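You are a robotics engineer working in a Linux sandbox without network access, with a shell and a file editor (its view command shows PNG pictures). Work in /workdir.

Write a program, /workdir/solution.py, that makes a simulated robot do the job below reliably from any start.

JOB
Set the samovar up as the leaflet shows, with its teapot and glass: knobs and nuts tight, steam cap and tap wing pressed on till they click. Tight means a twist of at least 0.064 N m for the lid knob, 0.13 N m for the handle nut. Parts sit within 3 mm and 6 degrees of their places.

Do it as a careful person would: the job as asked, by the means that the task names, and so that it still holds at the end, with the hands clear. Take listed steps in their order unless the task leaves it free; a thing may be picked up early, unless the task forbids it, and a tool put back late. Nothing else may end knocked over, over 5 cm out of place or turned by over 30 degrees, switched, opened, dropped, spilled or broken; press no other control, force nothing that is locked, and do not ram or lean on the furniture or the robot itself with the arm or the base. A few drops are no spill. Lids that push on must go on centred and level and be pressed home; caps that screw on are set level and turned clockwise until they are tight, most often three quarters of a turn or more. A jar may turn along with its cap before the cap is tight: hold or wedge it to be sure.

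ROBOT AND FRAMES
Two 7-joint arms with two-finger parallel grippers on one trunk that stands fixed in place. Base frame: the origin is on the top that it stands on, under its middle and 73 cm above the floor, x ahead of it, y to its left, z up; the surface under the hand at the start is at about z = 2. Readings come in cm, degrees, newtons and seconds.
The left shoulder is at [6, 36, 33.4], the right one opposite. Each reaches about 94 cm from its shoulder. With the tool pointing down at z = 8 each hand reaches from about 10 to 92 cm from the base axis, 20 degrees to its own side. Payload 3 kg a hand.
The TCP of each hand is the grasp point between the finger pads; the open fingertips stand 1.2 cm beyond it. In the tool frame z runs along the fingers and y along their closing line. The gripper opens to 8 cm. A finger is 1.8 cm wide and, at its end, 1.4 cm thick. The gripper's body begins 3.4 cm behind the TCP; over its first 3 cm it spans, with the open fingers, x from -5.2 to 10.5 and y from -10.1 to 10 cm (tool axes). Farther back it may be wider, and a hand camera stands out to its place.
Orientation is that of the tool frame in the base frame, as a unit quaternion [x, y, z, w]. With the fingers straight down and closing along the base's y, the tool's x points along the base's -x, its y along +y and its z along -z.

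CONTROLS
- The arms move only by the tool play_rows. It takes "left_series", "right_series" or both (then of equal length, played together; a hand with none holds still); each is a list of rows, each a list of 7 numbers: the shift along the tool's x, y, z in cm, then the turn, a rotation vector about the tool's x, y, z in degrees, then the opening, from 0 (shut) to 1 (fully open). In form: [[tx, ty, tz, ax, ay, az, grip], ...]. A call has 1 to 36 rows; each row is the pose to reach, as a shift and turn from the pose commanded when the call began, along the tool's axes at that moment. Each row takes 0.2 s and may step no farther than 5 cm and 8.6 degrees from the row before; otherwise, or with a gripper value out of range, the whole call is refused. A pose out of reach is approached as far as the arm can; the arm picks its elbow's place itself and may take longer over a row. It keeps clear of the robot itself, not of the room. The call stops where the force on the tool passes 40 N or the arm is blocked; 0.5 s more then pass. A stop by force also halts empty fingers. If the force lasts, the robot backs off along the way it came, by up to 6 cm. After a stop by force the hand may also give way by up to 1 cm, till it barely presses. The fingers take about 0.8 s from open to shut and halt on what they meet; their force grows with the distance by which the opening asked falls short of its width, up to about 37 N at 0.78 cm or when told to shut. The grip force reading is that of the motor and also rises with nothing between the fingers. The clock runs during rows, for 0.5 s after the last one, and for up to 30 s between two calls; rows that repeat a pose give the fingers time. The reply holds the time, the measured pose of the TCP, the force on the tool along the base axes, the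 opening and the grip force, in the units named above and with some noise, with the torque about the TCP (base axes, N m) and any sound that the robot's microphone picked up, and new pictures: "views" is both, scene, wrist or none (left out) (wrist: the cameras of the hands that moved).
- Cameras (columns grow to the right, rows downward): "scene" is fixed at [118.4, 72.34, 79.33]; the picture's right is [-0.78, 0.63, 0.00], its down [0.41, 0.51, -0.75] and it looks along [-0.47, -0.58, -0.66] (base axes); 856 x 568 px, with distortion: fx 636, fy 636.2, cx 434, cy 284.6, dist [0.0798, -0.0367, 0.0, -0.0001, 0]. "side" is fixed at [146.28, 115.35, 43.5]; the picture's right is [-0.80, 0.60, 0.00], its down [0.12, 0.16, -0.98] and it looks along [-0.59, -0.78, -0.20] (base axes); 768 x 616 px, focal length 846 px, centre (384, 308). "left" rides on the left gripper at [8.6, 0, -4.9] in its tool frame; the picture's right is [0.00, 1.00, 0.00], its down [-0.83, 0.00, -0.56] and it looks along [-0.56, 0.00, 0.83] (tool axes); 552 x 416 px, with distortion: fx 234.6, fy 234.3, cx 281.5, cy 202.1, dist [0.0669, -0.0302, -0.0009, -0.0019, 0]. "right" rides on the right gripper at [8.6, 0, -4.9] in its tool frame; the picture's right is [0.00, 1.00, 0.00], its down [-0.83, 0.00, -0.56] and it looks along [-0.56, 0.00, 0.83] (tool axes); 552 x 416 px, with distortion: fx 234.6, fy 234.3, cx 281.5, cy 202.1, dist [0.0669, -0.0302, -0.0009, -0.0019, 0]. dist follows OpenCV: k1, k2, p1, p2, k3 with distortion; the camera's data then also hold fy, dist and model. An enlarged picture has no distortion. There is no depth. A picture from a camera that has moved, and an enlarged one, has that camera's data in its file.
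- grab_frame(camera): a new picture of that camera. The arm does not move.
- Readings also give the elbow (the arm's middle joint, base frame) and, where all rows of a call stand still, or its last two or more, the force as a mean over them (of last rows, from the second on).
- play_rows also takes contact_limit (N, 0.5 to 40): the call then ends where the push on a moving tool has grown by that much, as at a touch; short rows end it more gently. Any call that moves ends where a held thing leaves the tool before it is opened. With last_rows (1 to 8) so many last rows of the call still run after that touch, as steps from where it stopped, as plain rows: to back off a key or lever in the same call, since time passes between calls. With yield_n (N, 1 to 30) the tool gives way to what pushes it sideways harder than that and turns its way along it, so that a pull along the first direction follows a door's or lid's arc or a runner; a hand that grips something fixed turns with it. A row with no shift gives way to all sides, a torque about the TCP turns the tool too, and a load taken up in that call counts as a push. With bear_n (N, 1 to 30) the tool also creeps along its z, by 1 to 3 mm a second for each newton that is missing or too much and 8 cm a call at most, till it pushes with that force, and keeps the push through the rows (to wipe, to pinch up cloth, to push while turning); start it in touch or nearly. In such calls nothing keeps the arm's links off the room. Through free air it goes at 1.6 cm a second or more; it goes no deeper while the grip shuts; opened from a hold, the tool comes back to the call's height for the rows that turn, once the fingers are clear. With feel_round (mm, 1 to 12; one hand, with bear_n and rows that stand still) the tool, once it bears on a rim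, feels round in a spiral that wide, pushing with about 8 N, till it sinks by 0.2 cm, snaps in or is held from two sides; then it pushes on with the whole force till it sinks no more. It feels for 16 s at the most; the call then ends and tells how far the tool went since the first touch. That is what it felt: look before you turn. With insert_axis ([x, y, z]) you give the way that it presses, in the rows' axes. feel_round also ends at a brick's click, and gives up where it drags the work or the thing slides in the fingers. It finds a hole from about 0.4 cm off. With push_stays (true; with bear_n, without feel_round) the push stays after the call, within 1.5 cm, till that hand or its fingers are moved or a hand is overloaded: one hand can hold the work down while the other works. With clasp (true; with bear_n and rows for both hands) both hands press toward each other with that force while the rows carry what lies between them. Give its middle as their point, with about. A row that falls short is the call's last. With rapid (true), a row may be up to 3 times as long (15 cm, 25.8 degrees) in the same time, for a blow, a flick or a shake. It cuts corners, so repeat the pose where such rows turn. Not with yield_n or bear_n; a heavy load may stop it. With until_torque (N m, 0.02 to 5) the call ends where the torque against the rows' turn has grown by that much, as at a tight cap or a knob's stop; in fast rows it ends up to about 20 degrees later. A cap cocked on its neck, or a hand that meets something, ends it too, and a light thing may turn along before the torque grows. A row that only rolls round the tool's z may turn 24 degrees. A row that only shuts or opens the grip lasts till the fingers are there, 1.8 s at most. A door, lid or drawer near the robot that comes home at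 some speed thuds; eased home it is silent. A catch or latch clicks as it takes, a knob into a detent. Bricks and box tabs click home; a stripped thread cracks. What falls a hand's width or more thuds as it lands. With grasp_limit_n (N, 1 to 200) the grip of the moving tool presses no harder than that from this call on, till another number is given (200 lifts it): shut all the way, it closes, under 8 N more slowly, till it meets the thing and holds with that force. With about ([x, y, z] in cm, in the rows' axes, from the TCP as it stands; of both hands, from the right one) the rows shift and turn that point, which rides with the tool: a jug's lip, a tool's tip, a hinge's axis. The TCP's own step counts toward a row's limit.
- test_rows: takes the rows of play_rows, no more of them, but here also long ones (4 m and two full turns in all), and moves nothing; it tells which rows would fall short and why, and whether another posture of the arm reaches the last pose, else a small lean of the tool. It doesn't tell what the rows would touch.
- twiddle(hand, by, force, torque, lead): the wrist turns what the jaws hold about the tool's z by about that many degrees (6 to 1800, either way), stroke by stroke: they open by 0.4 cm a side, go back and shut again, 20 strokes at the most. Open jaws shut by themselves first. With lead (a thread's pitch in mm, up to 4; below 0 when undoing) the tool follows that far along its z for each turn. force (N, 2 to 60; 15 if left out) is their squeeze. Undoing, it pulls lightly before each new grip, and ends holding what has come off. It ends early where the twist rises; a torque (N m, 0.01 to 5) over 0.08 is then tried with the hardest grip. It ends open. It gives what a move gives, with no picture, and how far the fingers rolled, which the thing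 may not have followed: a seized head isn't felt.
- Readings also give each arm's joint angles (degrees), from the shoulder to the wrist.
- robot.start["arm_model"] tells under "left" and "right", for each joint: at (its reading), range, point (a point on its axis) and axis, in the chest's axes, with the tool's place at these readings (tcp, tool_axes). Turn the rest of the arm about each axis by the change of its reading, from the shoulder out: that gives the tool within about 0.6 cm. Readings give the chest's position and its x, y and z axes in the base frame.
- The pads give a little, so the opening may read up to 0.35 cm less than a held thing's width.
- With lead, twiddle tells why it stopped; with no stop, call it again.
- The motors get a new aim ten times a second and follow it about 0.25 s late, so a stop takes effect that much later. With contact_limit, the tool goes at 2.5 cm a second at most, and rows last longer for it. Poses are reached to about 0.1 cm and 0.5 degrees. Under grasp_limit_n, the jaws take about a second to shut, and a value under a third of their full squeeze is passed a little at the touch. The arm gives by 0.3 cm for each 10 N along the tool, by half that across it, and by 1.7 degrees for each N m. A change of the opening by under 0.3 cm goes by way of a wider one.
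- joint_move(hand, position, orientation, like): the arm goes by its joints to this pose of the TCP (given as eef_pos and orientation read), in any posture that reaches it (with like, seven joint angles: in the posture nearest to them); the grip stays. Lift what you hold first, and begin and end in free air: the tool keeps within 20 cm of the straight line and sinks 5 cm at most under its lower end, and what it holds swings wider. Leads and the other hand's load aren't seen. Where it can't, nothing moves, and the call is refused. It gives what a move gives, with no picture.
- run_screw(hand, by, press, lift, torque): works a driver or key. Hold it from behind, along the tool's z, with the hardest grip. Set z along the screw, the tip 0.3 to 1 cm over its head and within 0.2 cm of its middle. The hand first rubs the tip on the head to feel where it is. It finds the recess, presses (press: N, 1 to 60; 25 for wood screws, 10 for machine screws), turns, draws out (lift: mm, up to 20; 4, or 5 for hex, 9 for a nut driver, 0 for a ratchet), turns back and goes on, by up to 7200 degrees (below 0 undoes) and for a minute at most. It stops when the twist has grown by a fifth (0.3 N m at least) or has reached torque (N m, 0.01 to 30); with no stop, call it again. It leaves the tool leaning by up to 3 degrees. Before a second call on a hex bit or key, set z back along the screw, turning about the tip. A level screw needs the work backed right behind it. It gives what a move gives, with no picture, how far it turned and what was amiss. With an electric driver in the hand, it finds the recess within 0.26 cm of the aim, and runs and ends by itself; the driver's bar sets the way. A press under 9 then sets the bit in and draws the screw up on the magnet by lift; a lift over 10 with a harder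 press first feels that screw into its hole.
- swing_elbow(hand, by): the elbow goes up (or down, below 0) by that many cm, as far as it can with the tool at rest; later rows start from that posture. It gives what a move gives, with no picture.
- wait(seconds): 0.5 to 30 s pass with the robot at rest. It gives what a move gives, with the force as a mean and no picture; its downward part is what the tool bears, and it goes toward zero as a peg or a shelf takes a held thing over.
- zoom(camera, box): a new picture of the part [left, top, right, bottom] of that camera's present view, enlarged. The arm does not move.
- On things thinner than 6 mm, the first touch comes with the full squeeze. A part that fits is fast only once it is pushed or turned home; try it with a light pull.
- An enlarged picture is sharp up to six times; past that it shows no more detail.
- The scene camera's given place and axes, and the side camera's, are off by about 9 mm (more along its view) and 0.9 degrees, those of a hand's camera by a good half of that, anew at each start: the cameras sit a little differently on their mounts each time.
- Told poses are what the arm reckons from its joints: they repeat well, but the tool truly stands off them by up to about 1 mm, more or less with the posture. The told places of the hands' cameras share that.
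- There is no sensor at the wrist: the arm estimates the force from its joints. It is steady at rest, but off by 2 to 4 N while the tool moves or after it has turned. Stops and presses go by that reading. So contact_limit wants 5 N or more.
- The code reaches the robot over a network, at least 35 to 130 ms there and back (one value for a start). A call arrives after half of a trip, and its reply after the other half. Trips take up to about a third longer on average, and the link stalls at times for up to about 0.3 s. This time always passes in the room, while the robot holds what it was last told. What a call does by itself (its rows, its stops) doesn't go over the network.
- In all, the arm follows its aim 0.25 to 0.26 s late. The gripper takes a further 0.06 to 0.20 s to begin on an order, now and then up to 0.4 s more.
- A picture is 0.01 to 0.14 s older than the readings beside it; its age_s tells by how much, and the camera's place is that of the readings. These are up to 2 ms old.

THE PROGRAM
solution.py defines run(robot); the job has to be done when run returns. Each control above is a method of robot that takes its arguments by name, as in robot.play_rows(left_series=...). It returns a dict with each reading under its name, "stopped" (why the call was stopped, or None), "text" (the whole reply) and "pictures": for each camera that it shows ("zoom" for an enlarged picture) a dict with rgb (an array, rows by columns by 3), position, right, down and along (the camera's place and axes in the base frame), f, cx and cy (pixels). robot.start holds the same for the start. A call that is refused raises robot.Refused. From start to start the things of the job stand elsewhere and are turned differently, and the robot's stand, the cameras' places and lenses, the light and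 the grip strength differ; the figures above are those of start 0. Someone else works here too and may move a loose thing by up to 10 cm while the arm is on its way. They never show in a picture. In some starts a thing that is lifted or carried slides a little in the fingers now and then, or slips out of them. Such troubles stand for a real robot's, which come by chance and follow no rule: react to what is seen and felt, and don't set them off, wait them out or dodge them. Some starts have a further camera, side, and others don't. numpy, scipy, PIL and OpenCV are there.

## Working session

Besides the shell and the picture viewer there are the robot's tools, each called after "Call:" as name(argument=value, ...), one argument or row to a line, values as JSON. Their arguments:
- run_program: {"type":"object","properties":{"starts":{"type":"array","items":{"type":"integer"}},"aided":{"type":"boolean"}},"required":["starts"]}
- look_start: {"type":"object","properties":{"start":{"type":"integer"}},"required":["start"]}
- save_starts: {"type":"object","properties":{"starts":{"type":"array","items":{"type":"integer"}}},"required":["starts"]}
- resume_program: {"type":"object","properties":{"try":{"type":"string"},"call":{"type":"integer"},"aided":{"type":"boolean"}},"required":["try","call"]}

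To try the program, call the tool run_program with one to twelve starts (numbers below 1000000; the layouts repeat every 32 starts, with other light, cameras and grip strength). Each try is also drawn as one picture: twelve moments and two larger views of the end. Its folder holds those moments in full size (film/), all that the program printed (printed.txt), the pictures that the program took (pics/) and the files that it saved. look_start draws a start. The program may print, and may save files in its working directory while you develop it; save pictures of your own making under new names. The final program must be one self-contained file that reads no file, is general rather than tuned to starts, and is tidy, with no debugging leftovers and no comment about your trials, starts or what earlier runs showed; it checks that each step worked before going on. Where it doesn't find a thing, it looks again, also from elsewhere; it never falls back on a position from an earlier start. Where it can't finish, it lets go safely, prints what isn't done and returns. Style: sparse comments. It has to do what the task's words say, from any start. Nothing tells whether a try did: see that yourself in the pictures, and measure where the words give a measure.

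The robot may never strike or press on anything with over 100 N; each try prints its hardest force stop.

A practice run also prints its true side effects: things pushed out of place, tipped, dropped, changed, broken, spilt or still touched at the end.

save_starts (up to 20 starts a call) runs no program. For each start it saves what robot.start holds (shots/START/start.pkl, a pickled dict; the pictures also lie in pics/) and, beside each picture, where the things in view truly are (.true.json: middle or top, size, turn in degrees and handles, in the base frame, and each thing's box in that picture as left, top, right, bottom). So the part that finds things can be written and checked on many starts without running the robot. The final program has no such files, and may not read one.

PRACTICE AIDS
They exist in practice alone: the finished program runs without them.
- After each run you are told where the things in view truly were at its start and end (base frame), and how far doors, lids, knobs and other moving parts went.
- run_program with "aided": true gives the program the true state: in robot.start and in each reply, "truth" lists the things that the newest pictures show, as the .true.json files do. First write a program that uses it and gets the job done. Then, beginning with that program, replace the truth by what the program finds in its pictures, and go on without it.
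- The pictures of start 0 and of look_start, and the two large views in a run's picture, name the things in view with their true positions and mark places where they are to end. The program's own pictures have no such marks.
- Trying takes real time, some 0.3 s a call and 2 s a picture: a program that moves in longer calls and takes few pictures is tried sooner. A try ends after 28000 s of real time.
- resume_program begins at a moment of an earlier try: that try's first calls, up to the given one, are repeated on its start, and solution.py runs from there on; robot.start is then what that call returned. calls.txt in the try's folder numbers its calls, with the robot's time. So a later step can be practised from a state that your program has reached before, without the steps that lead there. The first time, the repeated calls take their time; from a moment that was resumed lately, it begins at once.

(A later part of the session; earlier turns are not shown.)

```bash
cd /workdir; cat src/k_job.py
```

```text
# ---------------------------------------------------------------- the job

class Job(Cell):
    def __init__(self, robot):
        super().__init__(robot)
        self.surveyed, self.failed, self.origin = False, None, None

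    def mate(self, step):
        return self.scene.named(step.mate)[0]

    def seat(self, step):
        return pose(self.body.T[:3, :3], apply(self.mate(step).T, step.seat))

    def mouth(self, step):
        return apply(self.seat(step), step.mouth[0] * level(np.arange(0, 360, 30.0)) + UP * (step.mouth[1] + 0.15))

    def place(self, step):
        """Where the seat belongs, which is elsewhere only if the lid has turned."""
        return pose(self.body.T[:3, :3], self.mate(step).T[:3, 3]) @ pose(p=step.seat)

    def misfit(self, thing, step):
        """How far a thing is beside and above its place, and by how many degrees it leans or is turned."""
        T = inv(self.place(step)) @ thing.T
        turn = np.abs(wrap(heading(T[:3, 0]) - np.array(step.facings))).min() * bool(thing.shape.trim)
        return np.array([norm(T[:2, 3]), T[2, 3], np.hypot(thing.tilt, turn)])

    def off_seat(self, thing, step):
        return norm((thing.T - self.seat(step))[:2, 3])

    def on_post(self, T, step):
        offset = T[:3, 3] - self.seat(step)[:3, 3]
        return PERCH[step.name] and norm(offset[:2]) < 0.45 and offset[2] < PERCH[step.name] + 0.25 and tilt(T) < 25

    def direct_plan(self, step):
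        """A function that gives a planner's best way from a pose straight to the step's seat."""
        mouth = self.mouth(step)
        seats = shifted(self.seat(step), UP * LET_GO[step.name]) @ pose(rot("z", np.array(step.facings)))
        threaded = step.name in THREADS

        @remembered
        def extra(planner, arm, tool):
            hidden = 1 - self.in_sight(arm, shifted(tool, UP * (step.entry + 2)), mouth, planner.thing)
            return 1.5 * hidden + (max(300 / max(np.ptp(planner.swing(arm, tool)), 1) - 2.5, 0) if threaded else 0)

        def direct(planner, T=seats[0]):
            goals = [(0, goal) for goal in ([T] if threaded and self.on_post(T, step) else seats)]
            choices = grasps(step.name, T, [0] if threaded else range(-30, 31, 6), 1)
            return planner.best(T, choices, lambda grasp: goals, 14, extra)

        return direct

    def choose(self, step):
        """The next move for this step: its part to the seat or to a better spot, or another thing out of the way."""
        scene, direct = self.scene, self.direct_plan(step)
        loose = [t for t in scene.things if t.loose]
        things = [t for t in loose if t.name == step.name]
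        things = [t for t in things if self.off_seat(t, step) < 2] or things
        for ignored in ([], loose):
            planners = [Planner(scene, self.arms, t, *ignored) for t in things]
            plan = cheapest(p.towards(p.thing.T, direct, 0) for p in planners)
            if (not plan or plan.cost > 6) and direct(planners[0]):
                plan = cheapest(p.towards(p.thing.T, direct) for p in planners)
            if plan:
                return self.clearing(plan) if ignored else plan
        if direct(planners[0]):
            for ignored in ([], loose):
                plan = cheapest(Planner(scene, self.arms, t, *ignored).drawing_out() for t in things)
                if plan:
                    return self.clearing(plan) if ignored else plan
        return self.making_room(step, things[0])

    def clearing(self, plan):
        """A plan that moves the loose thing which is most in the way of another plan."""
        loose, boxes = [t for t in self.scene.things if t.loose], hand_boxes(plan.grasp.opening, 6)
        ends = [(tool, self.scene.obstacles(*loose).posture(plan.arm, tool)[0]) for tool in np.array([plan.thing.T, plan.goal]) @ plan.grasp.tool]

        def nearness(thing):
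            obstacles = Obstacles(self.scene, thing.cloud)
            return np.exp([(-3 * obstacles.hand_gap(tool, boxes), 1.5 - 3 * obstacles.arm_gap(plan.arm, q)) for tool, q in ends]).sum()

        return self.removal(max((t for t in loose if t is not plan.thing), key=nearness))

    def removal(self, thing):
        planner = Planner(self.scene, self.arms, thing)
        plan = planner.aside(thing.T, [thing.T] * 9) or planner.drawing_out()
        if not plan:
            raise Trouble(f"the {thing.name} is in the way")
        return plan

    def swept(self, goal):
        """The things that the tray would meet on its way to the goal."""
        way = inv(between(self.body.T, goal, np.linspace(0.2, 1, 5)))
        return [t for t in self.scene.things if t is not self.body and not t.fitted
                and any(self.body.shape.covers(apply(back, t.cloud), 0.7).any() for back in way)]

    def sliding(self, goal):
        """A plan that slides the samovar to the goal by the ring on its tray."""
        body, motion = self.body, goal @ inv(self.body.T)
        here, there = (Planner(scene, self.arms, copy.copy(body)) for scene in (self.scene, self.scene.supposing(motion)))
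        way = unit((goal - body.T)[:3] @ [*RING, 0, 1])

        def extra(planner, arm, tool):
            return there.cost(arm, motion @ tool, 6.5, 0) + 20 * norm(np.cross(way, tool[:3, 1])) ** 2

        plan = here.best(body.T, grasps("body", body.T, range(-60, 61, 10)), lambda grasp: [(0, body.T)], 20, extra)
        return plan and plan._replace(thing=body, goal=goal, final=False)

    def making_room(self, step, thing):
        """Where the samovar keeps the arms from the part or from its seat: a plan that shifts it, or what hinders that."""
        lever, ring = self.body.T[:3, :3] @ [RING[0] - 1.5, RING[1], 0], apply(self.body.T, [*RING, 0])
        best, trial = (np.inf, None, []), copy.copy(self)
        for length, bearing in itertools.product((4, 7, 10), range(0, 360, 30)):
            pull = length * level(bearing)
            # Pulled off its centre of mass, the tray turns by about this much of its own accord.
            motion = pose(rot("z", 0.15 * np.cross(lever, pull)[2]), ring + pull) @ pose(p=-ring)
            goal = motion @ self.body.T
            met, x = self.swept(goal), apply(goal, self.body.shape.cloud)[:, 0]
            cost = 1.5 * length + 4 * len(met)
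            if cost + 5 < best[0] and all(t.loose for t in met) and x.min() > 44 and x.max() < TABLE_EDGE:
                trial.scene = self.scene.supposing(motion, *met)
                planner = Planner(trial.scene, self.arms, thing)
                seating = trial.direct_plan(step)(planner)
                fetching = seating and planner.aside(thing.T)
                plan = fetching and self.sliding(goal)
                if plan:
                    best = min(best, (cost + seating.cost + fetching.cost + plan.cost / 2, plan, met), key=lambda option: option[0])
        if not best[1]:
            raise Trouble(f"no hand can get the {step.name} to its place")
        return self.removal(best[2][0]) if best[2] else best[1]

    def strayed(self):
        middles = [[0, 0, 0], [5, 0, 0]]
        return norm(apply(self.body.T, middles) - apply(self.home, middles)).max() > 4.4

    def homing(self):
        """A plan that slides the samovar back to where it stood."""
        met = [t for t in self.swept(self.home) if t.loose]
        return self.removal(met[0]) if met else self.sliding(self.home)

    def measure(self, thing, views):
        """Fits a thing's pose to close views, also from higher up and in other attitudes. Gives whether each view bears it out."""
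        shape, others, spin = alone(thing.shape), self.scene.others(thing), 20 / thing.shape.radius * bool(thing.shape.trim)
        before = thing.T  #DBG

        def tried(T, weight=0.85):
            T, support = fit(shape, T, views, freedom(0.15, [4, 4, spin], T[:3, :3]), 0.5, others)
            return T, weight * max(support - 0.25, 0) * sum(len(sight(view, thing.shape, T, others)[0]) for view in views), support

        fits = [tried(thing.T, 1), tried(shifted(thing.T, 0.5 * UP), 0.95), tried(thing.T @ thing.shape.flip)]
        if best_of(fits)[2] < 0.5 and thing.shape.radius < 3:
            fits += [tried(pose(R, thing.middle - R @ thing.shape.middle)) for stage in (0, 2) for R in attitudes(thing.name, stage)]
        evidence = [f[1] for f in fits[:3] + [best_of(fits)]]  #DBG
        thing.T = best_of(fits)[0]
        if thing.tilt > 5:
            thing.T = tried(thing.T)[0]
        raw = thing.tilt  #DBG
        self.scene.settle(thing, 0.25)
        if thing.tilt < 0.1:
            thing.T, _ = fit(shape, thing.T, views, freedom([0.1, 0.1, 0.07], [0, 0, spin / 3]), 0.25, others, 2)
        supports = [fit(shape, thing.T, [view], freedom(0.02), 0.12, others, 1)[1] for view in views]
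        note("measure", thing.name, vec(inv(before) @ thing.T), "at", thing.T[:3, 3], "tilt", raw, "sup", np.array(supports), [int(e) for e in evidence], views=views, things=[thing])  #DBG
        seen = min(filter(None, supports), default=0.0) > 0.27
        thing.credit = float(seen or thing.fast)
        return seen

    def measure_mate(self, step, views, thing):
        """Corrects the mate's pose. Gives False where the views should show it and do not."""
        mate = self.mate(step)
        free = freedom([0.15, 0.15, 0.08], [0, 0, 10 / mate.shape.radius * bool(mate.shape.trim)])
        T, support = fit(alone(mate.shape), mate.T, views, free, 0.5, self.scene.others(mate, thing))
        note("mate", mate.name, apply(T, step.seat) - apply(mate.T, step.seat), vec(inv(mate.T) @ T)[5], "sup", support, views=views, things=[Thing(mate.name, T)])  #DBG
        if support > 0.25:
            mate.T = shifted(T, UP * (mate.T[2, 3] - T[2, 3]))
        return not 0 < support <= 0.25

    def measure_hold(self, arm):
        """Corrects where the load sits in the fingers, across the camera's line of sight."""
        thing = arm.load
        thing.T = arm.tool @ arm.hold
        view = arm.view(thing.cloud, 0.6)
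        free = freedom([0.15, 0.05, 0.15], [1, 3, 2 * bool(thing.shape.trim)], arm.tool[:3, :3])
        T, support = fit(alone(thing.shape), thing.T, [view], free, 0.5, self.scene.others(thing))
        ray = unit(thing.middle - view.eye)
        slide = apply(T, thing.shape.middle) - thing.middle
        if norm(np.cross(slide, ray)) < 0.2:
            T = shifted(T, -ray * dot(slide, ray))
        note("hold", float(dot(slide, ray)), vec(inv(arm.tool) @ T @ inv(arm.hold)), "gap", arm.gap, "sup", support, views=[view], things=[Thing(thing.name, T)])  #DBG
        if support < 0.25:
            raise Trouble(f"the {thing.name} has shifted in the fingers")
        arm.hold = inv(arm.tool) @ T

    def take(self, plan):
        """Looks at the thing closely and grips it. Gives False where what it saw calls for another plan."""
        thing, arm, grasp = plan.thing, plan.arm, plan.grasp
        arm.opening = grasp.opening
        standoff = np.clip(2.5 - apply(inv(grasp.tool), thing.shape.cloud)[:, 2].min(), 4, 6)
        planner, tool, axis = Planner(self.scene, self.arms, thing), thing.T @ grasp.tool, thing.T[:3, 2]
        if planner.obstacles.headroom(arm, backed(tool, standoff), 0.5) > 0:
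            standoff = 6
        if not self.measure(thing, self.approach(arm, backed(tool, standoff), tool, thing.cloud, thing)):
            self.scene.refuted.append((thing.name, thing.middle))
            raise Trouble(f"the {thing.name} is not where it was")
        tool, boxes = thing.T @ grasp.tool, hand_boxes(grasp.opening - 0.3, standoff)
        sunk = max(0.07 - planner.obstacles.above_ground(tool, boxes), 0)
        tool = shifted(tool, UP * sunk)
        if sunk > 0.2 or angle(axis, thing.T[:3, 2]) > 15 or planner.obstacles.hand_gap(tool, boxes) < 0.05:
            note("replan", sunk)  #DBG
            return False
        self.grip(plan, tool, standoff - 0.5)
        hold = inv(arm.tool) @ thing.T
        arm.load, arm.hold = thing, shifted(hold, [0, -apply(hold, grasp.tool[:3, 3])[1], 0])
        return True

    def grip(self, plan, tool, standoff):
        thing, arm, grasp = plan.thing, plan.arm, plan.grasp
        arm.reach(backed(tool, standoff))
        for _ in range(3):
            if not arm.move(tool, step=0.5, contact_limit=9)["stopped"]:
                break
        if norm(arm.tool[:3, 3] - tool[:3, 3]) > 0.3:
            raise Trouble(f"the fingers were held up on their way to the {thing.name}")
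        arm.jaws(0, 20 if thing.name == "glass" or grasp.rough else 200)
        note("took", vec(inv(tool) @ arm.tool), "gap", arm.gap - grasp.width, "f", arm.force)  #DBG
        if not (0.2 if grasp.rough else grasp.width - 0.45) < arm.gap < grasp.width + 0.25:
            raise Trouble(f"the fingers missed the {thing.name}")

    def slide(self, plan):
        arm, grasp, step = plan.arm, plan.grasp, next(step for step in STEPS if step.name == "holder")
        arm.opening, tool = grasp.opening, self.body.T @ grasp.tool
        self.surveyed = False
        if self.measure_mate(step, self.approach(arm, backed(tool, 4.5), tool, self.mouth(step)), None):
            start, end = shifted(np.array([self.body.T, plan.goal]) @ grasp.tool, -0.1 * UP)
            self.grip(plan, start, 4)
            arm.move(end, step=0.3, contact_limit=32)
            note("slid", vec(inv(end) @ arm.tool), arm.force, arm.gap, "expect", plan.goal[:2, 3], heading(plan.goal[:3, 0]))  #DBG
            done = 1 - norm((end - arm.tool)[:3, 3]) / norm((end - start)[:3, 3])
            self.scene.slide(between(self.body.T, plan.goal, done) @ inv(self.body.T))
            arm.jaws(grasp.opening)
            arm.move(shifted(arm.tool, 4 * UP), step=1.5)

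    def lift(self, arm, height=1.5):
        """Raises the load, unless a light pull shows it to be fast."""
        thing, start, raised = arm.load, arm.tool, shifted(arm.tool, height * UP)
        thing.T = start @ arm.hold
        if thing.cloud[:, 2].min() < MAT + 0.2 and self.scene.obstacles(thing).headroom(arm, start, 0.1) > 4:
            raised = backed(start, 6)
        for _ in range(0 if thing.fast else 3):
            before = arm.tool[2, 3]
            stop = arm.move(raised, step=0.4, contact_limit=12)["stopped"]
            if not stop and not self.hooked(arm):
                return True
            note("lift stop", arm.tool[2, 3] - before, arm.force)  #DBG
            if not stop or arm.tool[2, 3] - before < 0.6:
                self.lower(arm, thing.T, 0)
                break
        return False

    def hooked(self, arm):
        """Whether the part that a fastener sat on has risen with it."""
        foot = arm.load.T[:3, 3]
        under = min((t for t in self.scene.things if t.fitted), key=lambda t: norm(t.cloud - foot).min(), default=None)
        if not (PERCH[arm.load.name] and under and norm(under.cloud - foot).min() < 1.3):
            return False
        views, others = [arm.view(under.cloud, 1)], self.scene.others(under, arm.load)
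        stayed, rose = (fit(alone(under.shape), T, views, freedom(0.1, 2), 0.4, others)[1]
                        for T in (under.T, arm.tool @ arm.hold @ inv(arm.load.T) @ under.T))
        note("hooked", under.name, stayed, rose, views=views, things=[under])  #DBG
        return rose > stayed

    def lower(self, arm, goal, beyond):
        """Lets the load down onto the goal till it bears. Gives how far above the goal it stays."""
        for _ in range(4):
            before = arm.tool[2, 3]
            stop = arm.move(shifted(goal, -beyond * UP) @ inv(arm.hold), step=0.2, contact_limit=6)["stopped"]
            note("lower", vec(inv(goal) @ arm.tool @ arm.hold), "f", arm.force, "gap", arm.gap, bool(stop))  #DBG
            above = (arm.tool @ arm.hold)[2, 3] - goal[2, 3]
            if not stop or above < 0.1 or before - arm.tool[2, 3] < 0.1:
                break
        return above

    def let_go(self, arm, away=UP):
        arm.load.T, arm.load = arm.tool @ arm.hold, None
        if arm.opening == 0:
            arm.jaws(arm.gap + 0.9)
        arm.reach(shifted(arm.tool, 4 * away), step=1.5)

    def set_down(self, arm, goal, doubt=0.9):
        thing = arm.load
        self.go(arm, shifted(goal, (doubt + 1.1) * UP) @ inv(arm.hold))
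        arm.reach(shifted(goal, doubt * UP) @ inv(arm.hold))
        self.lower(arm, goal, 0.15)
        self.let_go(arm, -arm.tool[:3, 2])
        self.scene.drop(thing)

    def insert(self, arm, step, spin):
        """Brings the load over its mate, measures both and lets it down onto its seat."""
        thing, slack = arm.load, max(PERCH[step.name] + 0.22, min(step.entry / 2, 0.5))
        for _ in range(3):
            work = self.seat(step) @ spin @ inv(arm.hold)
            if not self.measure_mate(step, self.approach(arm, shifted(work, UP * (step.entry + 2)), work, self.mouth(step)), thing):
                raise Moved(f"the {step.mate} is not where it was")
            self.measure_hold(arm)
            goal = shifted(self.seat(step) @ spin, UP * LET_GO[step.name])
            for height in (1.2, 0.5):
                arm.reach(shifted(self.seat(step) @ spin, UP * (step.entry + height)) @ inv(arm.hold))
            above = self.lower(arm, goal, 0 if LET_GO[step.name] else 0.35)
            if above > max(slack, 0.8 * step.entry - 0.4 - LET_GO[step.name]):
                down = (arm.tool[:3, :3].T @ -UP).round(4).tolist()
                arm.play([arm.tool] * 2, bear_n=8, feel_round=3, insert_axis=down)
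                above = self.lower(arm, pose(goal[:3, :3], (*(arm.tool @ arm.hold)[:2, 3], goal[2, 3])), 0 if LET_GO[step.name] else 0.35)
            thing.T = arm.tool @ arm.hold
            if above < slack and self.off_seat(thing, step) < 0.7 or not self.lift(arm, step.entry + 1.5 - above):
                return
        raise Trouble(f"the {step.name} does not go onto the {step.mate}")

    def press(self, arm):
        for force in (15, 22, 30):
            if not arm.load.fast:
                arm.move(shifted(arm.tool, -1.3 * UP), step=0.1, contact_limit=force)
                note("press", force, arm.tool[:3, 3], arm.force)  #DBG

    def tighten(self, arm, step):
        """Runs the load down its thread, stroke by stroke within the hand's room, and turns on till the twist is felt."""
        thing, (pitch, length, twist) = arm.load, THREADS[step.name]
        home = shifted(arm.tool, -UP * pitch * max(length - thing.screwed, 0) / 360)
        low, high = Planner(self.scene, self.arms, thing).swing(arm, home)
        high = min(high, max(low + 160, 80))
        low, room, arm.opening = max(low, high - 160), high, 2.7
        if step.name in G["lazy"]: arm.stroke(room, arm.tool); return True  #DBG
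        limit = max(thing.screwed, length) + 500
        while thing.screwed < limit and high - low > 10:
            turn = np.clip(length - 40 - thing.screwed, 0, room)
            thing.screwed += turn
            if room > 10 and not turn:
                reply = arm.call("twiddle", hand=arm.hand, by=room, force=250 * twist, torque=twist, lead=10 * pitch)
                thing.screwed += max(reply.get("fingers rolled", 0), 10)
                note("tighten", low, high, thing.screwed, reply["stopped"], reply.get("strokes"), arm.force)  #DBG
                if reply["stopped"]:
                    return "torque asked for" in reply["stopped"]
            arm.stroke(turn, backed(home, pitch * max(length - thing.screwed, 0) / 360) @ pose(rot("z", low)))
            room = high - low
        return False

    def verify(self, arm, thing, step):
        """Whether the part is seen in its place. The first checks ask for more than is needed."""
        thing.T = expected = pose(align(thing.T[:3, 2], UP) @ thing.T[:3, :3], (*thing.T[:2, 3], self.seat(step)[2, 3]))
        views = [arm.view(thing.cloud, 1.2)]
        self.go(arm, self.vantage(arm, arm.tool, thing.cloud[::40], thing))
        views.append(arm.view(thing.cloud, 1.2))
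        if not self.measure(thing, views):
            thing.T = expected
            return False
        if step.mate == "lid" or self.misfit(thing, step)[0] > 0.2:
            self.measure_mate(step, views, None)
        misfit = self.misfit(thing, step)
        if step.name in G["lazy"]: misfit[1] -= PERCH[step.name]  #DBG
        note("VERIFY", step.name, misfit)  #DBG
        share = min(0.6 + 0.15 * thing.checks, 0.95)
        thing.checks += 1
        if (np.abs(misfit) > [0.3 * share, 0.27, 6 * share]).any():
            return False
        thing.T = shifted(thing.T, -misfit[1] * UP)
        return True

    def turn_lid(self, arm, step):
        """Turns the lid by the held fastener till that is in its place."""
        centre = self.mate(step).T[:3, 3]
        turn = heading(self.place(step)[:3, 3] - centre) - heading(arm.load.T[:3, 3] - centre)
        turn += G.pop("twist", 0)  #DBG
        motions = pose(rot("z", np.linspace(0, turn, 5)), centre) @ pose(p=-centre)
        arm.move(*motions[1:] @ arm.tool, step=0.2)
        self.scene.slide(motions[-1], LID_PARTS)

    def review_lid(self):
        """Looks whether the lid has been turned since its knobs went on, and turns it back by one of them."""
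        step = next(step for step in STEPS if step.name == "knob")
        lid = self.mate(step)
        parts = [t for name in LID_PARTS for t in self.scene.named(name)]
        points = np.vstack([t.cloud[::10] for t in parts])
        arm = next(filter(None, (self.station(lid.middle + (-back, 0, 19), points) for back in (4, 8, 12))), None)
        if arm:
            members, views = [(t.shape, inv(lid.T) @ t.T) for t in parts], [arm.view(points)]
            T, _ = best_of(fit(members, start, views, freedom([0.15, 0.15, 0], [0, 0, 3]), 0.6, self.scene.others(*parts), 2)
                           for start in lid.T @ pose(rot("z", np.arange(-60, 61, 7.5))))
            note("REVIEW", vec(inv(self.body.T) @ T), _, views=views, things=[Thing(t.name, T @ m[1]) for t, m in zip(parts, members)])  #DBG
            if angle(T[:3, 0], self.body.T[:3, 0]) > 3:
                self.scene.slide(T @ inv(lid.T), LID_PARTS)
                min(self.scene.named("knob"), key=lambda knob: self.off_seat(knob, step)).fitted = False
                self.install(step)

    def fit_part(self, plan, step):
        arm, thing = plan.arm, plan.thing
        spin = pose(self.seat(step)[:3, :3].T @ plan.goal[:3, :3])
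        if not self.on_post(thing.T, step) and self.lift(arm):
            self.insert(arm, step, spin)
        elif self.off_seat(thing, step) > 2:
            raise Trouble(f"the {thing.name} is caught")
        elif step.mate == "lid":
            self.turn_lid(arm, step)
        elif thing.shape.trim:
            arm.move(pose(plan.goal[:3, :3], thing.T[:3, 3]) @ inv(arm.hold))
        if step.name in CLICKING:
            self.press(arm)
        elif step.name in THREADS and not thing.fast:
            thing.fast = self.tighten(arm, step)
        self.let_go(arm)
        thing.fitted = self.verify(arm, thing, step) and (thing.fast or not PERCH[step.name])

    def free_hand(self, arm):
        """Puts down whatever the hand still holds, and lifts the hand clear."""
        if arm.load and arm.opening == 0 and self.lift(arm):
            arm.load.T, tool = arm.tool @ arm.hold, inv(arm.hold)
            grasp = Grasp(tool, arm.gap + 0.1, np.degrees(np.arctan2(tool[2, 0], -tool[2, 2])), 0)
            planner = Planner(self.scene, self.arms, arm.load)
            _, goal = planner.delivery(arm, grasp, planner.rests)
            self.set_down(arm, self.origin if goal is None else goal, 3)
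        elif arm.load:
            self.let_go(arm)
        else:
            arm.jaws(min(arm.gap + 0.9, 8))
            arm.move(backed(arm.tool, 6 if self.scene.obstacles().headroom(arm, arm.tool, 1) > 0 else 2), step=1.5, contact_limit=20)

    def prepare(self):
        for arm in self.arms:
            if not arm.calibrate():
                self.park(arm)
                arm.calibrate()

    def regain(self, name, last_sweep):
        """Frees the hand and looks again after a failed move, and makes sure that the named part is known."""
        if self.failed:
            self.free_hand(self.failed.arm)
            if self.failed.thing.aboard:
                self.locate()
            self.look_around(self.failed.thing.middle, 15)
            self.surveyed &= not self.scene.lacks(self.failed.thing.name)
            self.failed = None
        while not self.surveyed or name and not any(t.loose for t in self.scene.named(name)):
            if self.sweeps >= last_sweep:
                raise Trouble(f"the {name or 'samovar'} was not found")
            self.survey()
            self.surveyed = self.sweeps > 1 or not any(map(self.scene.lacks, SHAPES))

    def carry_out(self, plan, step):
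        """Gives whether the step's part is now in its place."""
        self.failed, self.origin = plan, plan.thing.T
        dbg_plan(plan)  #DBG
        poses = [(plan.arm.hand, T @ plan.grasp.tool) for T in (plan.thing.T, plan.goal)]
        self.scene.mishaps.append(poses[0])
        if plan.thing is self.body:
            self.slide(plan)
            self.scene.mishaps.pop()
        elif self.take(plan):
            self.scene.mishaps[-1] = poses[1]
            if plan.final:
                self.fit_part(plan, step)
            elif self.lift(plan.arm):
                self.set_down(plan.arm, plan.goal)
            else:
                raise Trouble(f"the {plan.thing.name} is caught")
            if plan.thing.fitted or not plan.final:
                self.scene.mishaps.pop()
        self.failed = None
        return plan.thing.fitted

    def install(self, step):
        fitted, setbacks, last_sweep = False, 0, self.sweeps + 10
        for _ in range(20):
            if _ >= G["tries"]: raise Trouble("debug limit")  #DBG
            try:
                self.regain(None if fitted else step.name, last_sweep)
                dbg_step(self, step)  #DBG
                plan = self.strayed() and self.homing() if fitted else self.choose(step)
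                if not plan:
                    return
                fitted |= self.carry_out(plan, step)
            except SETBACKS as trouble:
                if not isinstance(trouble, Trouble): note("PRINT", __import__("traceback").format_exc())  #DBG
                print(f"{trouble}; looking again")
                setbacks += 1
                self.surveyed &= bool(self.failed and setbacks % 4) and not isinstance(trouble, Moved)
        if not fitted:
            raise Trouble(f"the {step.name} could not be fitted")

    def withdraw(self, arm):
        for _ in range(4):
            with contextlib.suppress(*SETBACKS):
                if arm.load:
                    self.free_hand(arm)
                return self.park(arm)
        print(f"Not done: taking the {arm.hand} hand clear.")


def run(robot):
    cv2.setNumThreads(1)
    job, left = Job(robot), list(STEPS)
    job, left = dbg_start(robot, job, left)  #DBG
    try:
        if not job.sweeps:  #DBG
            job.prepare()
        while left:
            if left[0].name == "crown":
                job.review_lid()
            job.install(left[0])
            left.pop(0)
        print("Not done: sliding the samovar back." if job.strayed() else "The samovar is set up.")
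    except SETBACKS as trouble:
        print(f"Stopped: {trouble}. Not done: {', '.join(step.name for step in left)}.")
    for arm in sorted(job.arms, key=lambda arm: not arm.load):
        job.withdraw(arm)
    dbg_end(job)  #DBG
```

View /workdir/runs/042_start21193/film.png

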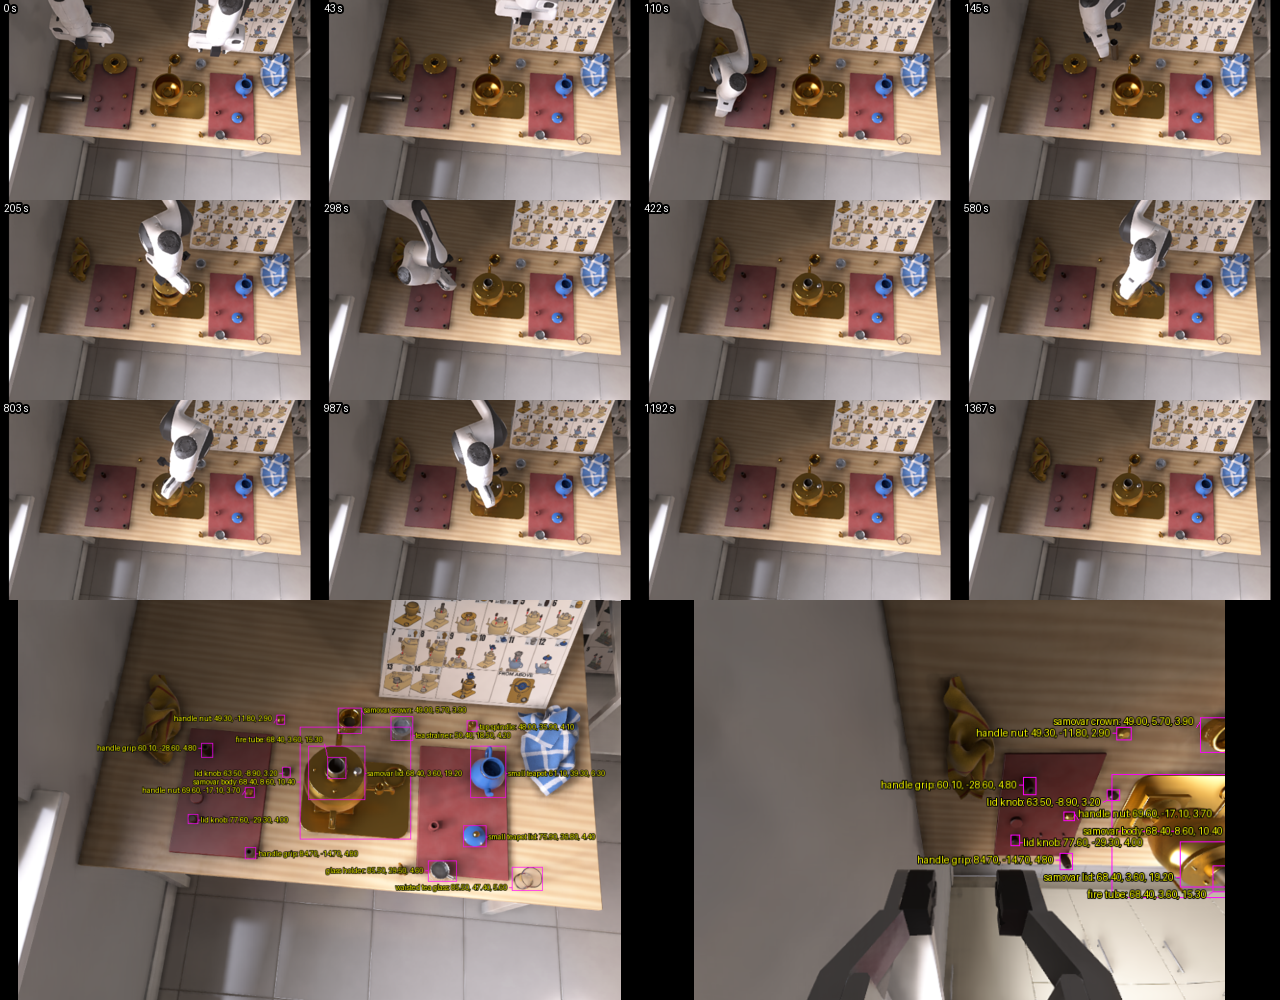

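```bash
cd /workdir; cat dev/sheet.py; ls runs/042_start21193/pics | grep png | tr '\n' ' ' | cut -c1-3000; cat runs/042_start21193/pics/$(ls runs/042_start21193/pics | grep json | sed -n 40p) | head -c 900
```

```text
import sys,glob,json,cv2,numpy as np
def sheet(run,centre,rad,marks,first,last,out='/workdir/v/a.png',S=150,cols=9,maxn=45):
    tiles=[]
    for f in sorted(glob.glob(run+'/pics/*.json'),key=lambda f:int(f.split('/')[-1].split('_')[0])):
        n=int(f.split('/')[-1].split('_')[0])
        if not first<=n<=last: continue
        c=json.load(open(f)); R=np.c_[c['right'],c['down'],c['along']]
        def pr(P):
            Q=(np.array(P,float)-c['position'])@R; r=Q[:2]/Q[2]
            if 'dist' in c: r=r*(1+c['dist'][0]*(r@r)+c['dist'][1]*(r@r)**2)
            return r*c['f']+[c['cx'],c['cy']],Q[2]
        im=cv2.imread(f[:-4]+'png'); uv,z=pr(centre)
        if z<2 or not any(0<pr(m)[0][0]<im.shape[1] and 0<pr(m)[0][1]<im.shape[0] for m in marks): continue
        k=S/2/(rad*c['f']/z); M=np.array([[k,0,S/2-k*uv[0]],[0,k,S/2-k*uv[1]]])
        t=cv2.warpAffine(im,M,(S,S),flags=cv2.INTER_AREA)
        for m in marks: cv2.circle(t,tuple((M@[*pr(m)[0],1]).astype(int).tolist()),2,(0,255,0),-1)
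        cv2.putText(t,str(n),(2,12),0,.45,(0,255,255)); tiles.append(t)
    print(len(tiles))
    if len(tiles)>maxn: tiles=[tiles[i] for i in np.linspace(0,len(tiles)-1,maxn).astype(int)]
    tiles+=[0*tiles[0]]*(-len(tiles)%cols)
    cv2.imwrite(out,np.vstack([np.hstack(tiles[i:i+cols]) for i in range(0,len(tiles),cols)]))
000_left.png 000_right.png 000_scene.png 000_side.png 001_right.png 002_zoom.png 003_zoom.png 005_zoom.png 006_zoom.png 007_left.png 008_zoom.png 009_zoom.png 012_zoom.png 013_zoom.png 020_zoom.png 021_zoom.png 022_zoom.png 023_zoom.png 024_zoom.png 025_zoom.png 028_zoom.png 029_zoom.png 030_zoom.png 031_zoom.png 032_zoom.png 033_zoom.png 035_zoom.png 036_zoom.png 037_zoom.png 038_zoom.png 043_zoom.png 044_zoom.png 045_zoom.png 046_zoom.png 053_zoom.png 055_zoom.png 056_zoom.png 057_zoom.png 058_zoom.png 059_zoom.png 062_zoom.png 063_zoom.png 064_zoom.png 065_zoom.png 066_zoom.png 067_zoom.png 069_zoom.png 070_zoom.png 071_zoom.png 072_zoom.png 075_zoom.png 076_zoom.png 077_zoom.png 078_zoom.png 087_zoom.png 089_zoom.png 092_zoom.png 094_zoom.png 118_zoom.png 120_zoom.png 127_zoom.png 129_zoom.png 130_zoom.png 138_zoom.png 140_zoom.png 149_zoom.png 151_zoom.png 158_zoom.png 161_zoom.png 162_zoom.png 169_zoom.png 171_zoom.png 177_zoom.png 179_zoom.png 196_zoom.png 198_zoom.png 215_zoom.png 217_zoom.png 224_zoom.png 226_zoom.png 227_zoom.png 241_zoom.png 243_zoom.png 252_zoom.png 254_zoom.png 266_zoom.png 268_zoom.png 277_zoom.png 279_zoom.png 290_zoom.png 292_zoom.png 301_zoom.png 303_zoom.png 315_zoom.png 317_zoom.png 322_zoom.png 324_zoom.png 336_zoom.png 338_zoom.png 347_zoom.png 349_zoom.png 361_zoom.png 363_zoom.png 371_zoom.png 374_zoom.png 385_zoom.png 387_zoom.png 396_zoom.png 401_zoom.png 412_zoom.png 416_zoom.png 425_zoom.png 427_zoom.png 438_zoom.png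 441_zoom.png 448_zoom.png 451_zoom.png 462_zoom.png 464_zoom.png 469_zoom.png 471_zoom.png 481_zoom.png 483_zoom.png 492_zoom.png 494_zoom.png 505_zoom.png 507_zoom.png 516_zoom.png 518_zoom.png 529_zoom.png 531_zoom.png 540_zoom.png 542_zoom.png 552_zoom.png 554_zoom.png 557_zoom.png 561_zoom.png 572_zoom.png 574_zoom.png 581_zoom.png 583_zoom.png 594_zoom.png 596_zoom.png 601_zoom.png 603_zoom.png 614_zoom.png 616_zoom.png 625_zoom.png 627_zoom.png 632_zoom.png 634_zoom.png 636_zoom.png 637_zoom.png 647_zoom.png 649_zoom.png 
{"position": [42.82, 14.48, 46.67], "right": [0.0148, 0.9993, -0.0344], "down": [0.7968, 0.0091, 0.6042], "along": [0.604, -0.0363, -0.7961], "f": 753.7, "cx": -136.5, "cy": 152.3, "age_s": 0.121}
```

```bash
cd /workdir; cat src/c_parts.py; cat src/g_scene.py
```

```text
# ---------------------------------------------------------------- the samovar's parts

# The body's x runs along the tap, the lid's towards its vent, the teapot's and the holder's towards the handle.
ROD, TAP, RING, VENT, STUD = 10.2, 10.0, (14.0, 5.82), 4.4, 4.6

SHAPES = {
    "peg mat": Deck(
        Slab(oblong(-16, 16, -10.5, 10.5), 0, 0.8),
        turned((1.5, 0.8), (1.5, 2), at=(2.6, -5.9, 0)),
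        *[turned((0.2, 0.8), (0.2, 1.6), at=(6.8, y, 0)) for y in (1.2, 7)]),
    "cup mat": Deck(
        Slab(oblong(-16, 16, -10.5, 10.5), 0, 0.8),
        Lathe([(0.65, 0.8), (1, 0.8), (1, 3), (0.65, 3)], (5.1, -7.3, 0))),
    "body": Deck(
        Slab(oblong(-8, 18, -9.5, 9.5, 3), 0, 0.6),
        Slab(oblong(-4.5, 4.5, -4.5, 4.5), 0.6, 1.8),
        turned((3.9, 1.8), (3.9, 2), (2.55, 3.1), (2.35, 4.3), (3, 5.3), (4.8, 6.4), (6.1, 8), (6.8, 10), (7, 12), (6.9, 14),
               (6.5, 15.2), (5.9, 16.1), (5.9, 16.5), (5.5, 16.5), (5.5, 16.1), (6.4, 14), (6.6, 12), (6.3, 10), (5.6, 8.2),
               (4.4, 7), (3.4, 6.6), (2.57, 6.6), (2.57, 5.8)),
        Lathe([(1.97, 5.8), (2.57, 5.8), (2.57, 8.8), (2.37, 8.8), (1.97, 8.4)]),
        Lathe([(2.22, 0.6), (2.72, 0.6), (2.72, 1.27), (2.42, 1.27), (2.22, 1.07)], (*RING, 0)),
        turned((0.8, 6.7), (1.15, 7), (1.15, 9.8), (0.82, 9.8), (0.65, 9.62), (0.65, 7.4), at=(TAP, 0, 0)),
        Pipe([(6.2, 8.5, 0.65), (9, 8.5, 0.65)]),
        Pipe([(11, 8.5, 0.55), (11.9, 8.5, 0.55), (12.6, 8.3, 0.55), (13.05, 7.8, 0.55), (13.2, 7.1, 0.55), (13.2, 6, 0.55)]),
        Slab(oblong(-0.7, 0.7, 6.9, 11.1), 11.25, 11.75),
        Slab(oblong(-0.7, 0.7, -11.1, -6.9), 11.25, 11.75),
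        *[turned((0.28, 11.75), (0.28, 16.7), (0.2, 16.8), at=(0, y, 0)) for y in (ROD, -ROD)]),
    "tube": Shape(Lathe([(1.65, 0), (1.9, 0), (1.9, 15), (1.65, 15)]), step=0.5),
    "lid": Shape(
        Lathe([(2.2, 0.8), (4.9, 0.8), (4.9, 0), (5.25, 0.3), (5.25, 0.8), (6, 0.8), (6, 1.2), (2.4, 1.2), (2.4, 2.8), (2, 2.8), (2, 1)]),
        turned((0.4, 1.2), (0.4, 1.77), (0.25, 1.9), at=(VENT, 0, 0)),
        *[turned((0.25, 1.2), (0.25, 1.94), (0.14, 2.04), at=(0, y, 0)) for y in (STUD, -STUD)],
        step=0.5),
    "cap": Shape(turned((0.42, 0.7), (0.42, 0.12), (0.54, 0), (0.85, 0), (0.85, 1.2), (0.55, 1.5))),
    "knob": Shape(turned((0.3, 0.8), (0.3, 0.12), (0.42, 0), (0.7, 0), (0.7, 0.85), (0.95, 1.1), (0.95, 2.1), (0.65, 2.4))),
    "grip": Shape(Lathe([(0.48, 0), (0.9, 0), (1.17, 1.6), (1.17, 2.4), (0.9, 4), (0.48, 4)])),
    "nut": Shape(turned((0.35, 1.1), (0.35, 0.12), (0.47, 0), (0.93, 0), (0.93, 1.4), (0.55, 1.8))),
    "spindle": Shape(turned((0.42, 0), (0.6, 0.18), (0.6, 2.1), (0.95, 2.1), (0.95, 3.3), (0.35, 3.3), (0.35, 4), (0.25, 4.1))),
    "wing": Shape(
        turned((0.4, 0.8), (0.4, 0), (0.95, 0), (0.95, 1.2)),
        Slab([(0.65, 1.2), (1.55, 2.55), (1, 3.55), (0, 4.05), (-1, 3.55), (-1.55, 2.55), (-0.65, 1.2)], -0.25, 0.25, "yzx")),
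    "crown": Shape(Lathe([(2, 0), (2.43, 0), (2.43, 1.65), (2.85, 2.9), (2.9, 3.8), (2.55, 3.8), (2.35, 3.6), (2.35, 2.9),
                          (2.05, 1.6), (1.5, 1.6), (1.5, 1.4), (2, 1.4)])),
    "teapot": Shape(
        turned((2.25, 0), (2.25, 0.6), (3.2, 0.9), (4, 2.6), (3.9, 3.7), (2.6, 6.1), (2.6, 7), (2.2, 7), (2.2, 6.1), (3.5, 3.6),
               (3.5, 2.6), (2.9, 1.3), (2.4, 1)),
        Pipe([(3.1, 5.2, 0.4), (5, 5.5, 0.4), (5.9, 5.05, 0.4), (6.2, 4.1, 0.4), (6.05, 2.9, 0.4), (5.4, 2.35, 0.4), (3.6, 2, 0.4)]),
        Pipe([(-3.7, 2.8, 0.8), (-5, 3.45, 0.65), (-5.5, 4.3, 0.55), (-6.15, 6, 0.42)]),
        step=0.5),
    "strainer": Shape(turned((1.85, 0), (2.07, 0.2), (2.07, 4.05), (2.6, 4.05), (2.6, 4.4), (1.97, 4.4), (1.82, 4.25), (1.82, 0.3))),
    "potlid": Shape(turned((1.5, 0), (1.7, 0.2), (1.7, 0.6), (2.5, 0.6), (2.5, 0.9), (1.7, 1.35), (0.55, 1.7), (0.7, 1.9),
                           (0.7, 2.8), (0.4, 3.1))),
    "holder": Shape(
        turned((2.1, 0), (2.1, 3.2), (1.85, 3.08), (1.85, 0.52)),
        Pipe([(2.1, 2.75, 0.2), (3.4, 3.3, 0.2), (3.85, 3, 0.2), (3.95, 2.3, 0.2), (3.73, 1.6, 0.2), (3.3, 1.3, 0.2), (2.1, 1.02, 0.2)])),
    "glass": Shape(turned((1.75, 0), (1.78, 2), (1.58, 3.6), (1.62, 4.4), (2.2, 7.2)), clear=True),
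}
PAIRS = ("grip", "knob", "nut")
REVERSIBLE = ("tube", "grip")

# The leaflet's steps: the part, its mate, its seat in the mate's frame, how far above the seat it meets the mate,
# the radius and height of the mouth or post that it meets, and the ways it may face in the body's frame.
Step = collections.namedtuple("Step", "name mate seat entry mouth facings", defaults=[range(0, 360, 10)])
STEPS = [
    Step("tube", "body", (0, 0, 5.8), 3.0, (2.3, 3.0)),
    Step("lid", "tube", (0, 0, 9.95), 4.3, (1.9, 5.1), (0,)),
    Step("cap", "lid", (VENT, 0, 1.2), 0.7, (0.5, 0.7)),
    *[Step("knob", "lid", (0, y, 1.2), 0.85, (0.5, 0.85)) for y in (-STUD, STUD)],
    *[Step("grip", "body", (0, y, 11.8), 5.0, (0.5, 5.0)) for y in (-ROD, ROD)],
    *[Step("nut", "body", (0, y, 15.8), 1.0, (0.9, 1.0)) for y in (-ROD, ROD)],
    Step("spindle", "body", (TAP, 0, 7.7), 2.1, (1.0, 2.1)),
    Step("wing", "spindle", (0, 0, 3.38), 0.8, (0.9, 0.8), (0, 180)),
    Step("crown", "tube", (0, 0, 13.6), 1.4, (1.9, 1.4)),
    Step("teapot", "crown", (0, 0, 3.2), 0.6, (2.7, 0.6), (90,)),
    Step("strainer", "teapot", (0, 0, 3.0), 4.0, (2.4, 4.0)),
    Step("potlid", "strainer", (0, 0, 3.75), 0.65, (2.3, 0.65)),
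    Step("holder", "body", (*RING, 0.6), 0.7, (2.6, 0.7), (90,)),
    Step("glass", "holder", (0, 0, 0.52), 2.7, (2.0, 2.7)),
]
# How far above its seat a fastener comes to rest before it is turned or pressed.
PERCH = collections.defaultdict(float, cap=0.15, wing=0.2, knob=0.33, nut=0.66)
# A thread's pitch, its length in degrees, and the twist that it is tightened to.
THREADS = {"knob": (0.08, 1080, 0.1), "nut": (0.1, 2160, 0.15)}
CLICKING = ("cap", "wing")
LID_PARTS = ("lid", "cap", "knob")
# The fingers reach below the strainer's brim, so it is let go this far above its seat.
LET_GO = collections.defaultdict(float, strainer=0.5)

# One finger in the tool's axes, with the face of its pad at y = 0.
FINGERTIP = [(-0.58, 0.87), (0.9, 0.87), (1.02, 0.78), (1.02, -0.78), (0.9, -0.87), (-0.58, -0.87)]
FINGER = Shape(
    Slab(FINGERTIP, 0, 0.925, "zxy"),
    Slab(FINGERTIP, 0.925, 1.42, "zxy"),
    Slab([(0.78, -0.64), (1.51, -0.64), (2.563, -2.25), (2.563, -4.4), (1.774, -4.4), (1.774, -2.26)], -0.96, 0.96, "yzx"),
    Slab([(1.3, -2.28), (1.774, -2.28), (1.774, -4.4), (1.18, -4.4), (1.18, -2.4)], -0.96, 0.96, "yzx"))
# ---------------------------------------------------------------- what stands where

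TABLE, MAT, TABLE_EDGE = 2.0, 2.8, 90.0
CORNERS = grid([0, 1], [0, 1], [0, 1])


class Thing:
    def __init__(self, name, T):
        self.name, self.shape, self.T = name, SHAPES[name], T
        self.fitted, self.fast, self.screwed, self.credit, self.checks = False, False, 0.0, 0.0, 0

    @property
    def middle(self):
        return apply(self.T, self.shape.middle)

    @property
    def cloud(self):
        return apply(self.T, self.shape.cloud)

    @property
    def tilt(self):
        return tilt(self.T)

    @property
    def loose(self):
        return not self.fitted and not isinstance(self.shape, Deck)

    @property
    def aboard(self):
        """Whether it goes where the samovar's body goes."""
        return self.fitted or self.name == "body" or self.cloud[:, 2].min() > MAT + 3

    def turn(self, R):
        self.T = pose(R @ self.T[:3, :3], self.middle - R @ self.T[:3, :3] @ self.shape.middle)


class Scene:
    def __init__(self):
        self.things, self.wall, self.mishaps, self.refuted = [], -55.0, [], []

    def named(self, name):
        return [t for t in self.things if t.name == name]

    def lacks(self, name):
        return 1 + (name in PAIRS) - len(self.named(name))

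    def taken(self, thing):
        """Whether a known thing fills the room that this one would need."""
        P = thing.middle + 0.5 * (thing.cloud - thing.middle)
        return any(t.shape.wraps(apply(inv(t.T), P)).mean() > 0.2 for t in self.things)

    def ground(self, P):
        height = np.full(np.shape(P)[:-1], TABLE)
        for thing in self.things:
            if isinstance(thing.shape, Deck):
                height[thing.shape.covers(apply(inv(thing.T), P))] = TABLE + thing.shape.sheet.high
        return height

    def room(self, P, margin=0.0):
        """How far points stay from the strip where the leaflet stands and, less the margin, from the wall and the window sill."""
        x, y, z = np.moveaxis(P, -1, 0)
        sill = np.max([75 - x, y - self.wall - 7, np.abs(z - 16.5) - 9], 0)
        leaflet = np.max([0.87 * (x - 43) + 0.5 * (z - TABLE), z - 28, 20 - x, -8 - y], 0)
        return np.min([y - self.wall - margin, sill - margin, leaflet], 0)

    def settle(self, thing, doubt=0.5):
        """Rests a measured pose on the ground."""
        floor = self.ground(thing.cloud[thing.shape.cloud[:, 2] < 0.05])
        if thing.name in REVERSIBLE and thing.tilt > 120:
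            thing.turn(rot(thing.T[:3, 1], 180))
            return self.settle(thing, doubt)
        if thing.tilt < (2 + 15 / thing.shape.radius if np.ptp(floor) == 0 else 2.5):
            thing.turn(align(thing.T[:3, 2], UP))
        drop = (thing.cloud[:, 2] - self.ground(thing.cloud)).min()
        if abs(drop) < (doubt if thing.tilt < 0.1 else 0.15):
            thing.T = shifted(thing.T, -drop * UP)

    def drop(self, thing):
        """Gives a thing that was let go the pose it will most likely come to."""
        cloud = thing.shape.cloud
        faces = ConvexHull(cloud - cloud.mean(0)).equations
        for _ in range(3):
            normals = faces[:, :3] @ thing.T[:3, :3].T
            thing.turn(align(normals[np.argmax(normals[:, 2] / faces[:, 3])], -UP))
        thing.T = shifted(thing.T, UP * (self.ground(thing.cloud) - thing.cloud[:, 2]).max())
        self.settle(thing)

    def free_spots(self, thing, near):
        """Places within easy reach that have level ground and the most room about them."""
        left, right = sorted(t.T[1, 3] for t in self.things if "mat" in t.name)
        spots = grid(np.arange(47, 78), np.arange(left - 10, right + 12), [0])
        heights = self.ground(spots[:, None] + (thing.shape.radius + 0.5 if thing.tilt > 30 else thing.shape.foot + 0.7) * level(np.arange(0, 360, 30.0)))
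        spots[:, 2] = heights[:, 0]
        P = self.obstacles(thing).tops
        P = P[P[:, 2] > MAT + 0.1][::2]
        room = (norm(spots[:, None, :2] - P[:, :2]) - 0.3 * np.minimum(P[:, 2] - TABLE, 15)).min(1)
        merit = np.minimum(room, thing.shape.radius + 7) - norm(spots - near) / 20 - np.maximum(spots[:, 0] - 70, 0) / 3
        on_tray = SHAPES["body"].covers(apply(inv(self.named("body")[0].T), spots))
        merit[(np.ptp(heights, axis=1) > 0) | on_tray | (room < thing.shape.high[1] - 0.5)] = -np.inf
        found = []
        while len(found) < 4 and np.isfinite(merit.max()):
            found.append(spots[merit.argmax()])
            merit[norm(spots - found[-1]) < 10] = -np.inf
        return found

    def slide(self, motion, names=SHAPES):
        """Moves the samovar, or the named parts of it."""
        for thing in self.things:
            if thing.aboard and thing.name in names:
                thing.T = motion @ thing.T

    def supposing(self, motion, *gone):
        scene = copy.copy(self)
        scene.things = [copy.copy(t) if t.aboard else t for t in self.things if t not in gone]
        scene.slide(motion)
        return scene

    def others(self, *but):
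        return [(t.shape, t.T) for t in self.things if t not in but]

    def obstacles(self, *but):
        unseen = grid(range(45, 90, 3), range(-50, 55, 3), [20])
        return Obstacles(self, np.vstack([t.cloud for t in self.things if t not in but] + [unseen] * self.lacks("body")))


def hand_boxes(gap, sweep=0.0, wider=0.0):
    """The hand as boxes in the tool's axes (low corners, high corners) while it backs off by sweep and opens wider."""
    g, w = gap / 2, (gap + wider) / 2
    finger = [(0.9, g, w + 1.45, -0.65, 1.2), (1, g + 0.8, w + 2.1, -1.5, -0.65), (1, g + 1.15, w + 2.6, -3.4, -1.5)]
    boxes = [(-x, min(s * y0, s * y1), z0, x, max(s * y0, s * y1), z1) for x, y0, y1, z0, z1 in finger for s in (1, -1)]
    boxes += [(-2.1, -10.1, -5, 2.1, 10.1, -3.4), (-3, -10.1, -11, 3, 10.1, -5), (-5.2, -1.7, -8.1, 0, 1.7, -4.4),
              (7.6, -1.3, -8.3, 10.2, 1.3, -4.9), (0, -1.3, -10, 11, 1.3, -6), (-4.5, -4.5, -16, 4.5, 8.8, -11)]
    return np.array(boxes)[:, :3] - UP * sweep, np.array(boxes)[:, 3:]


def box_corners(T, boxes):
    low, high = boxes
    corners = (low[:, None] + CORNERS * (high - low)[:, None]).reshape(-1, 3)
    return corners @ T[..., :3, :3].swapaxes(-1, -2) + T[..., None, :3, 3]


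def box_gap(P, boxes):
    low, high = boxes
    return norm(np.maximum(np.maximum(low - P[:, None], P[:, None] - high), 0)).min(initial=5.0)


class Obstacles:
    def __init__(self, scene, points):
        self.scene, self.points, self.tree = scene, points, cKDTree(points)
        order = np.argsort(-points[:, 2])
        self.tops = points[order[np.unique(np.round(points[order, :2] / 0.5) @ [1000, 1], return_index=True)[1]]]
        self.coarse = cKDTree(points[order[np.unique(np.round(points[order] / 1.2) @ [1e6, 1000, 1], return_index=True)[1]]])

    def above_ground(self, T, boxes):
        P = box_corners(T, boxes)
        return (P[..., 2] - self.scene.ground(P)).min(-1)

    def room(self, T, boxes):
        return self.scene.room(box_corners(T, boxes)).min(-1)

    def hand_gap(self, tool, boxes):
        P = apply(inv(tool), self.points[self.tree.query_ball_point(apply(tool, [2, 0, -8]), 19)])
        return min(box_gap(P[((P > boxes[0].min(0) - 1.5) & (P < boxes[1].max(0) + 1.5)).all(1)], boxes), self.room(tool, boxes))

    def arm_gap(self, arm, q):
        centres, radii = arm.chain.spheres(q)
        gaps = [self.coarse.query(centres, distance_upper_bound=10)[0], centres[..., 2] - MAT, self.scene.room(centres, 2) - 0.4]
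        return (np.min(gaps, 0) - radii).min(-1)

    def leeway(self, arm, tool, q):
        return np.minimum(self.arm_gap(arm, q), self.room(tool, hand_boxes(8)))

    def posture(self, arm, tool):
        """The joint angles that reach a pose with the least strain and the most room, and how awkward they are."""
        q, cost = (a[0] for a in arm.chain.postures(tool[None], 2.0))
        if np.isinf(cost.min()):
            return None, np.inf
        for some in ([cost.argmin()], np.argsort(cost)[:40]):
            room = self.arm_gap(arm, q[some])
            if room[0] > 4:
                break
        cost = cost[some] + np.where(room > 0.6, 3 / np.clip(room, 0.6, 4) - 0.75, 100 - 20 * room)
        best = cost.argmin()
        return q[some][best], cost[best] if room[best] > 0.6 else np.inf

    def rise(self, T, boxes, margin):
        """How far boxes at T must go up to pass over everything."""
        corners = box_corners(T, boxes)[:, :2]
        P = self.tops[((self.tops[:, :2] > corners.min(0) - 2 * margin) & (self.tops[:, :2] < corners.max(0) + 2 * margin)).all(1)]
        P, down = apply(inv(T), P)[:, None], -T[2, :3] + 1e-9
        t0, t1 = (boxes[0] - margin - P) / down, (boxes[1] + margin - P) / down
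        enter, leave = np.minimum(t0, t1).max(-1), np.maximum(t0, t1).min(-1)
        return leave[enter < leave].max(initial=margin - self.above_ground(T, boxes))

    def headroom(self, arm, tool, margin):
        """How far the hand and its load must go up from this pose to pass over everything."""
        rise = self.rise(tool, hand_boxes(min(arm.gap, arm.opening), 0, abs(arm.gap - arm.opening)), margin)
        if arm.load:
            rise = max(rise, self.rise(tool @ arm.hold, np.swapaxes(arm.load.shape.boxes, 0, 1), margin))
        return rise
```

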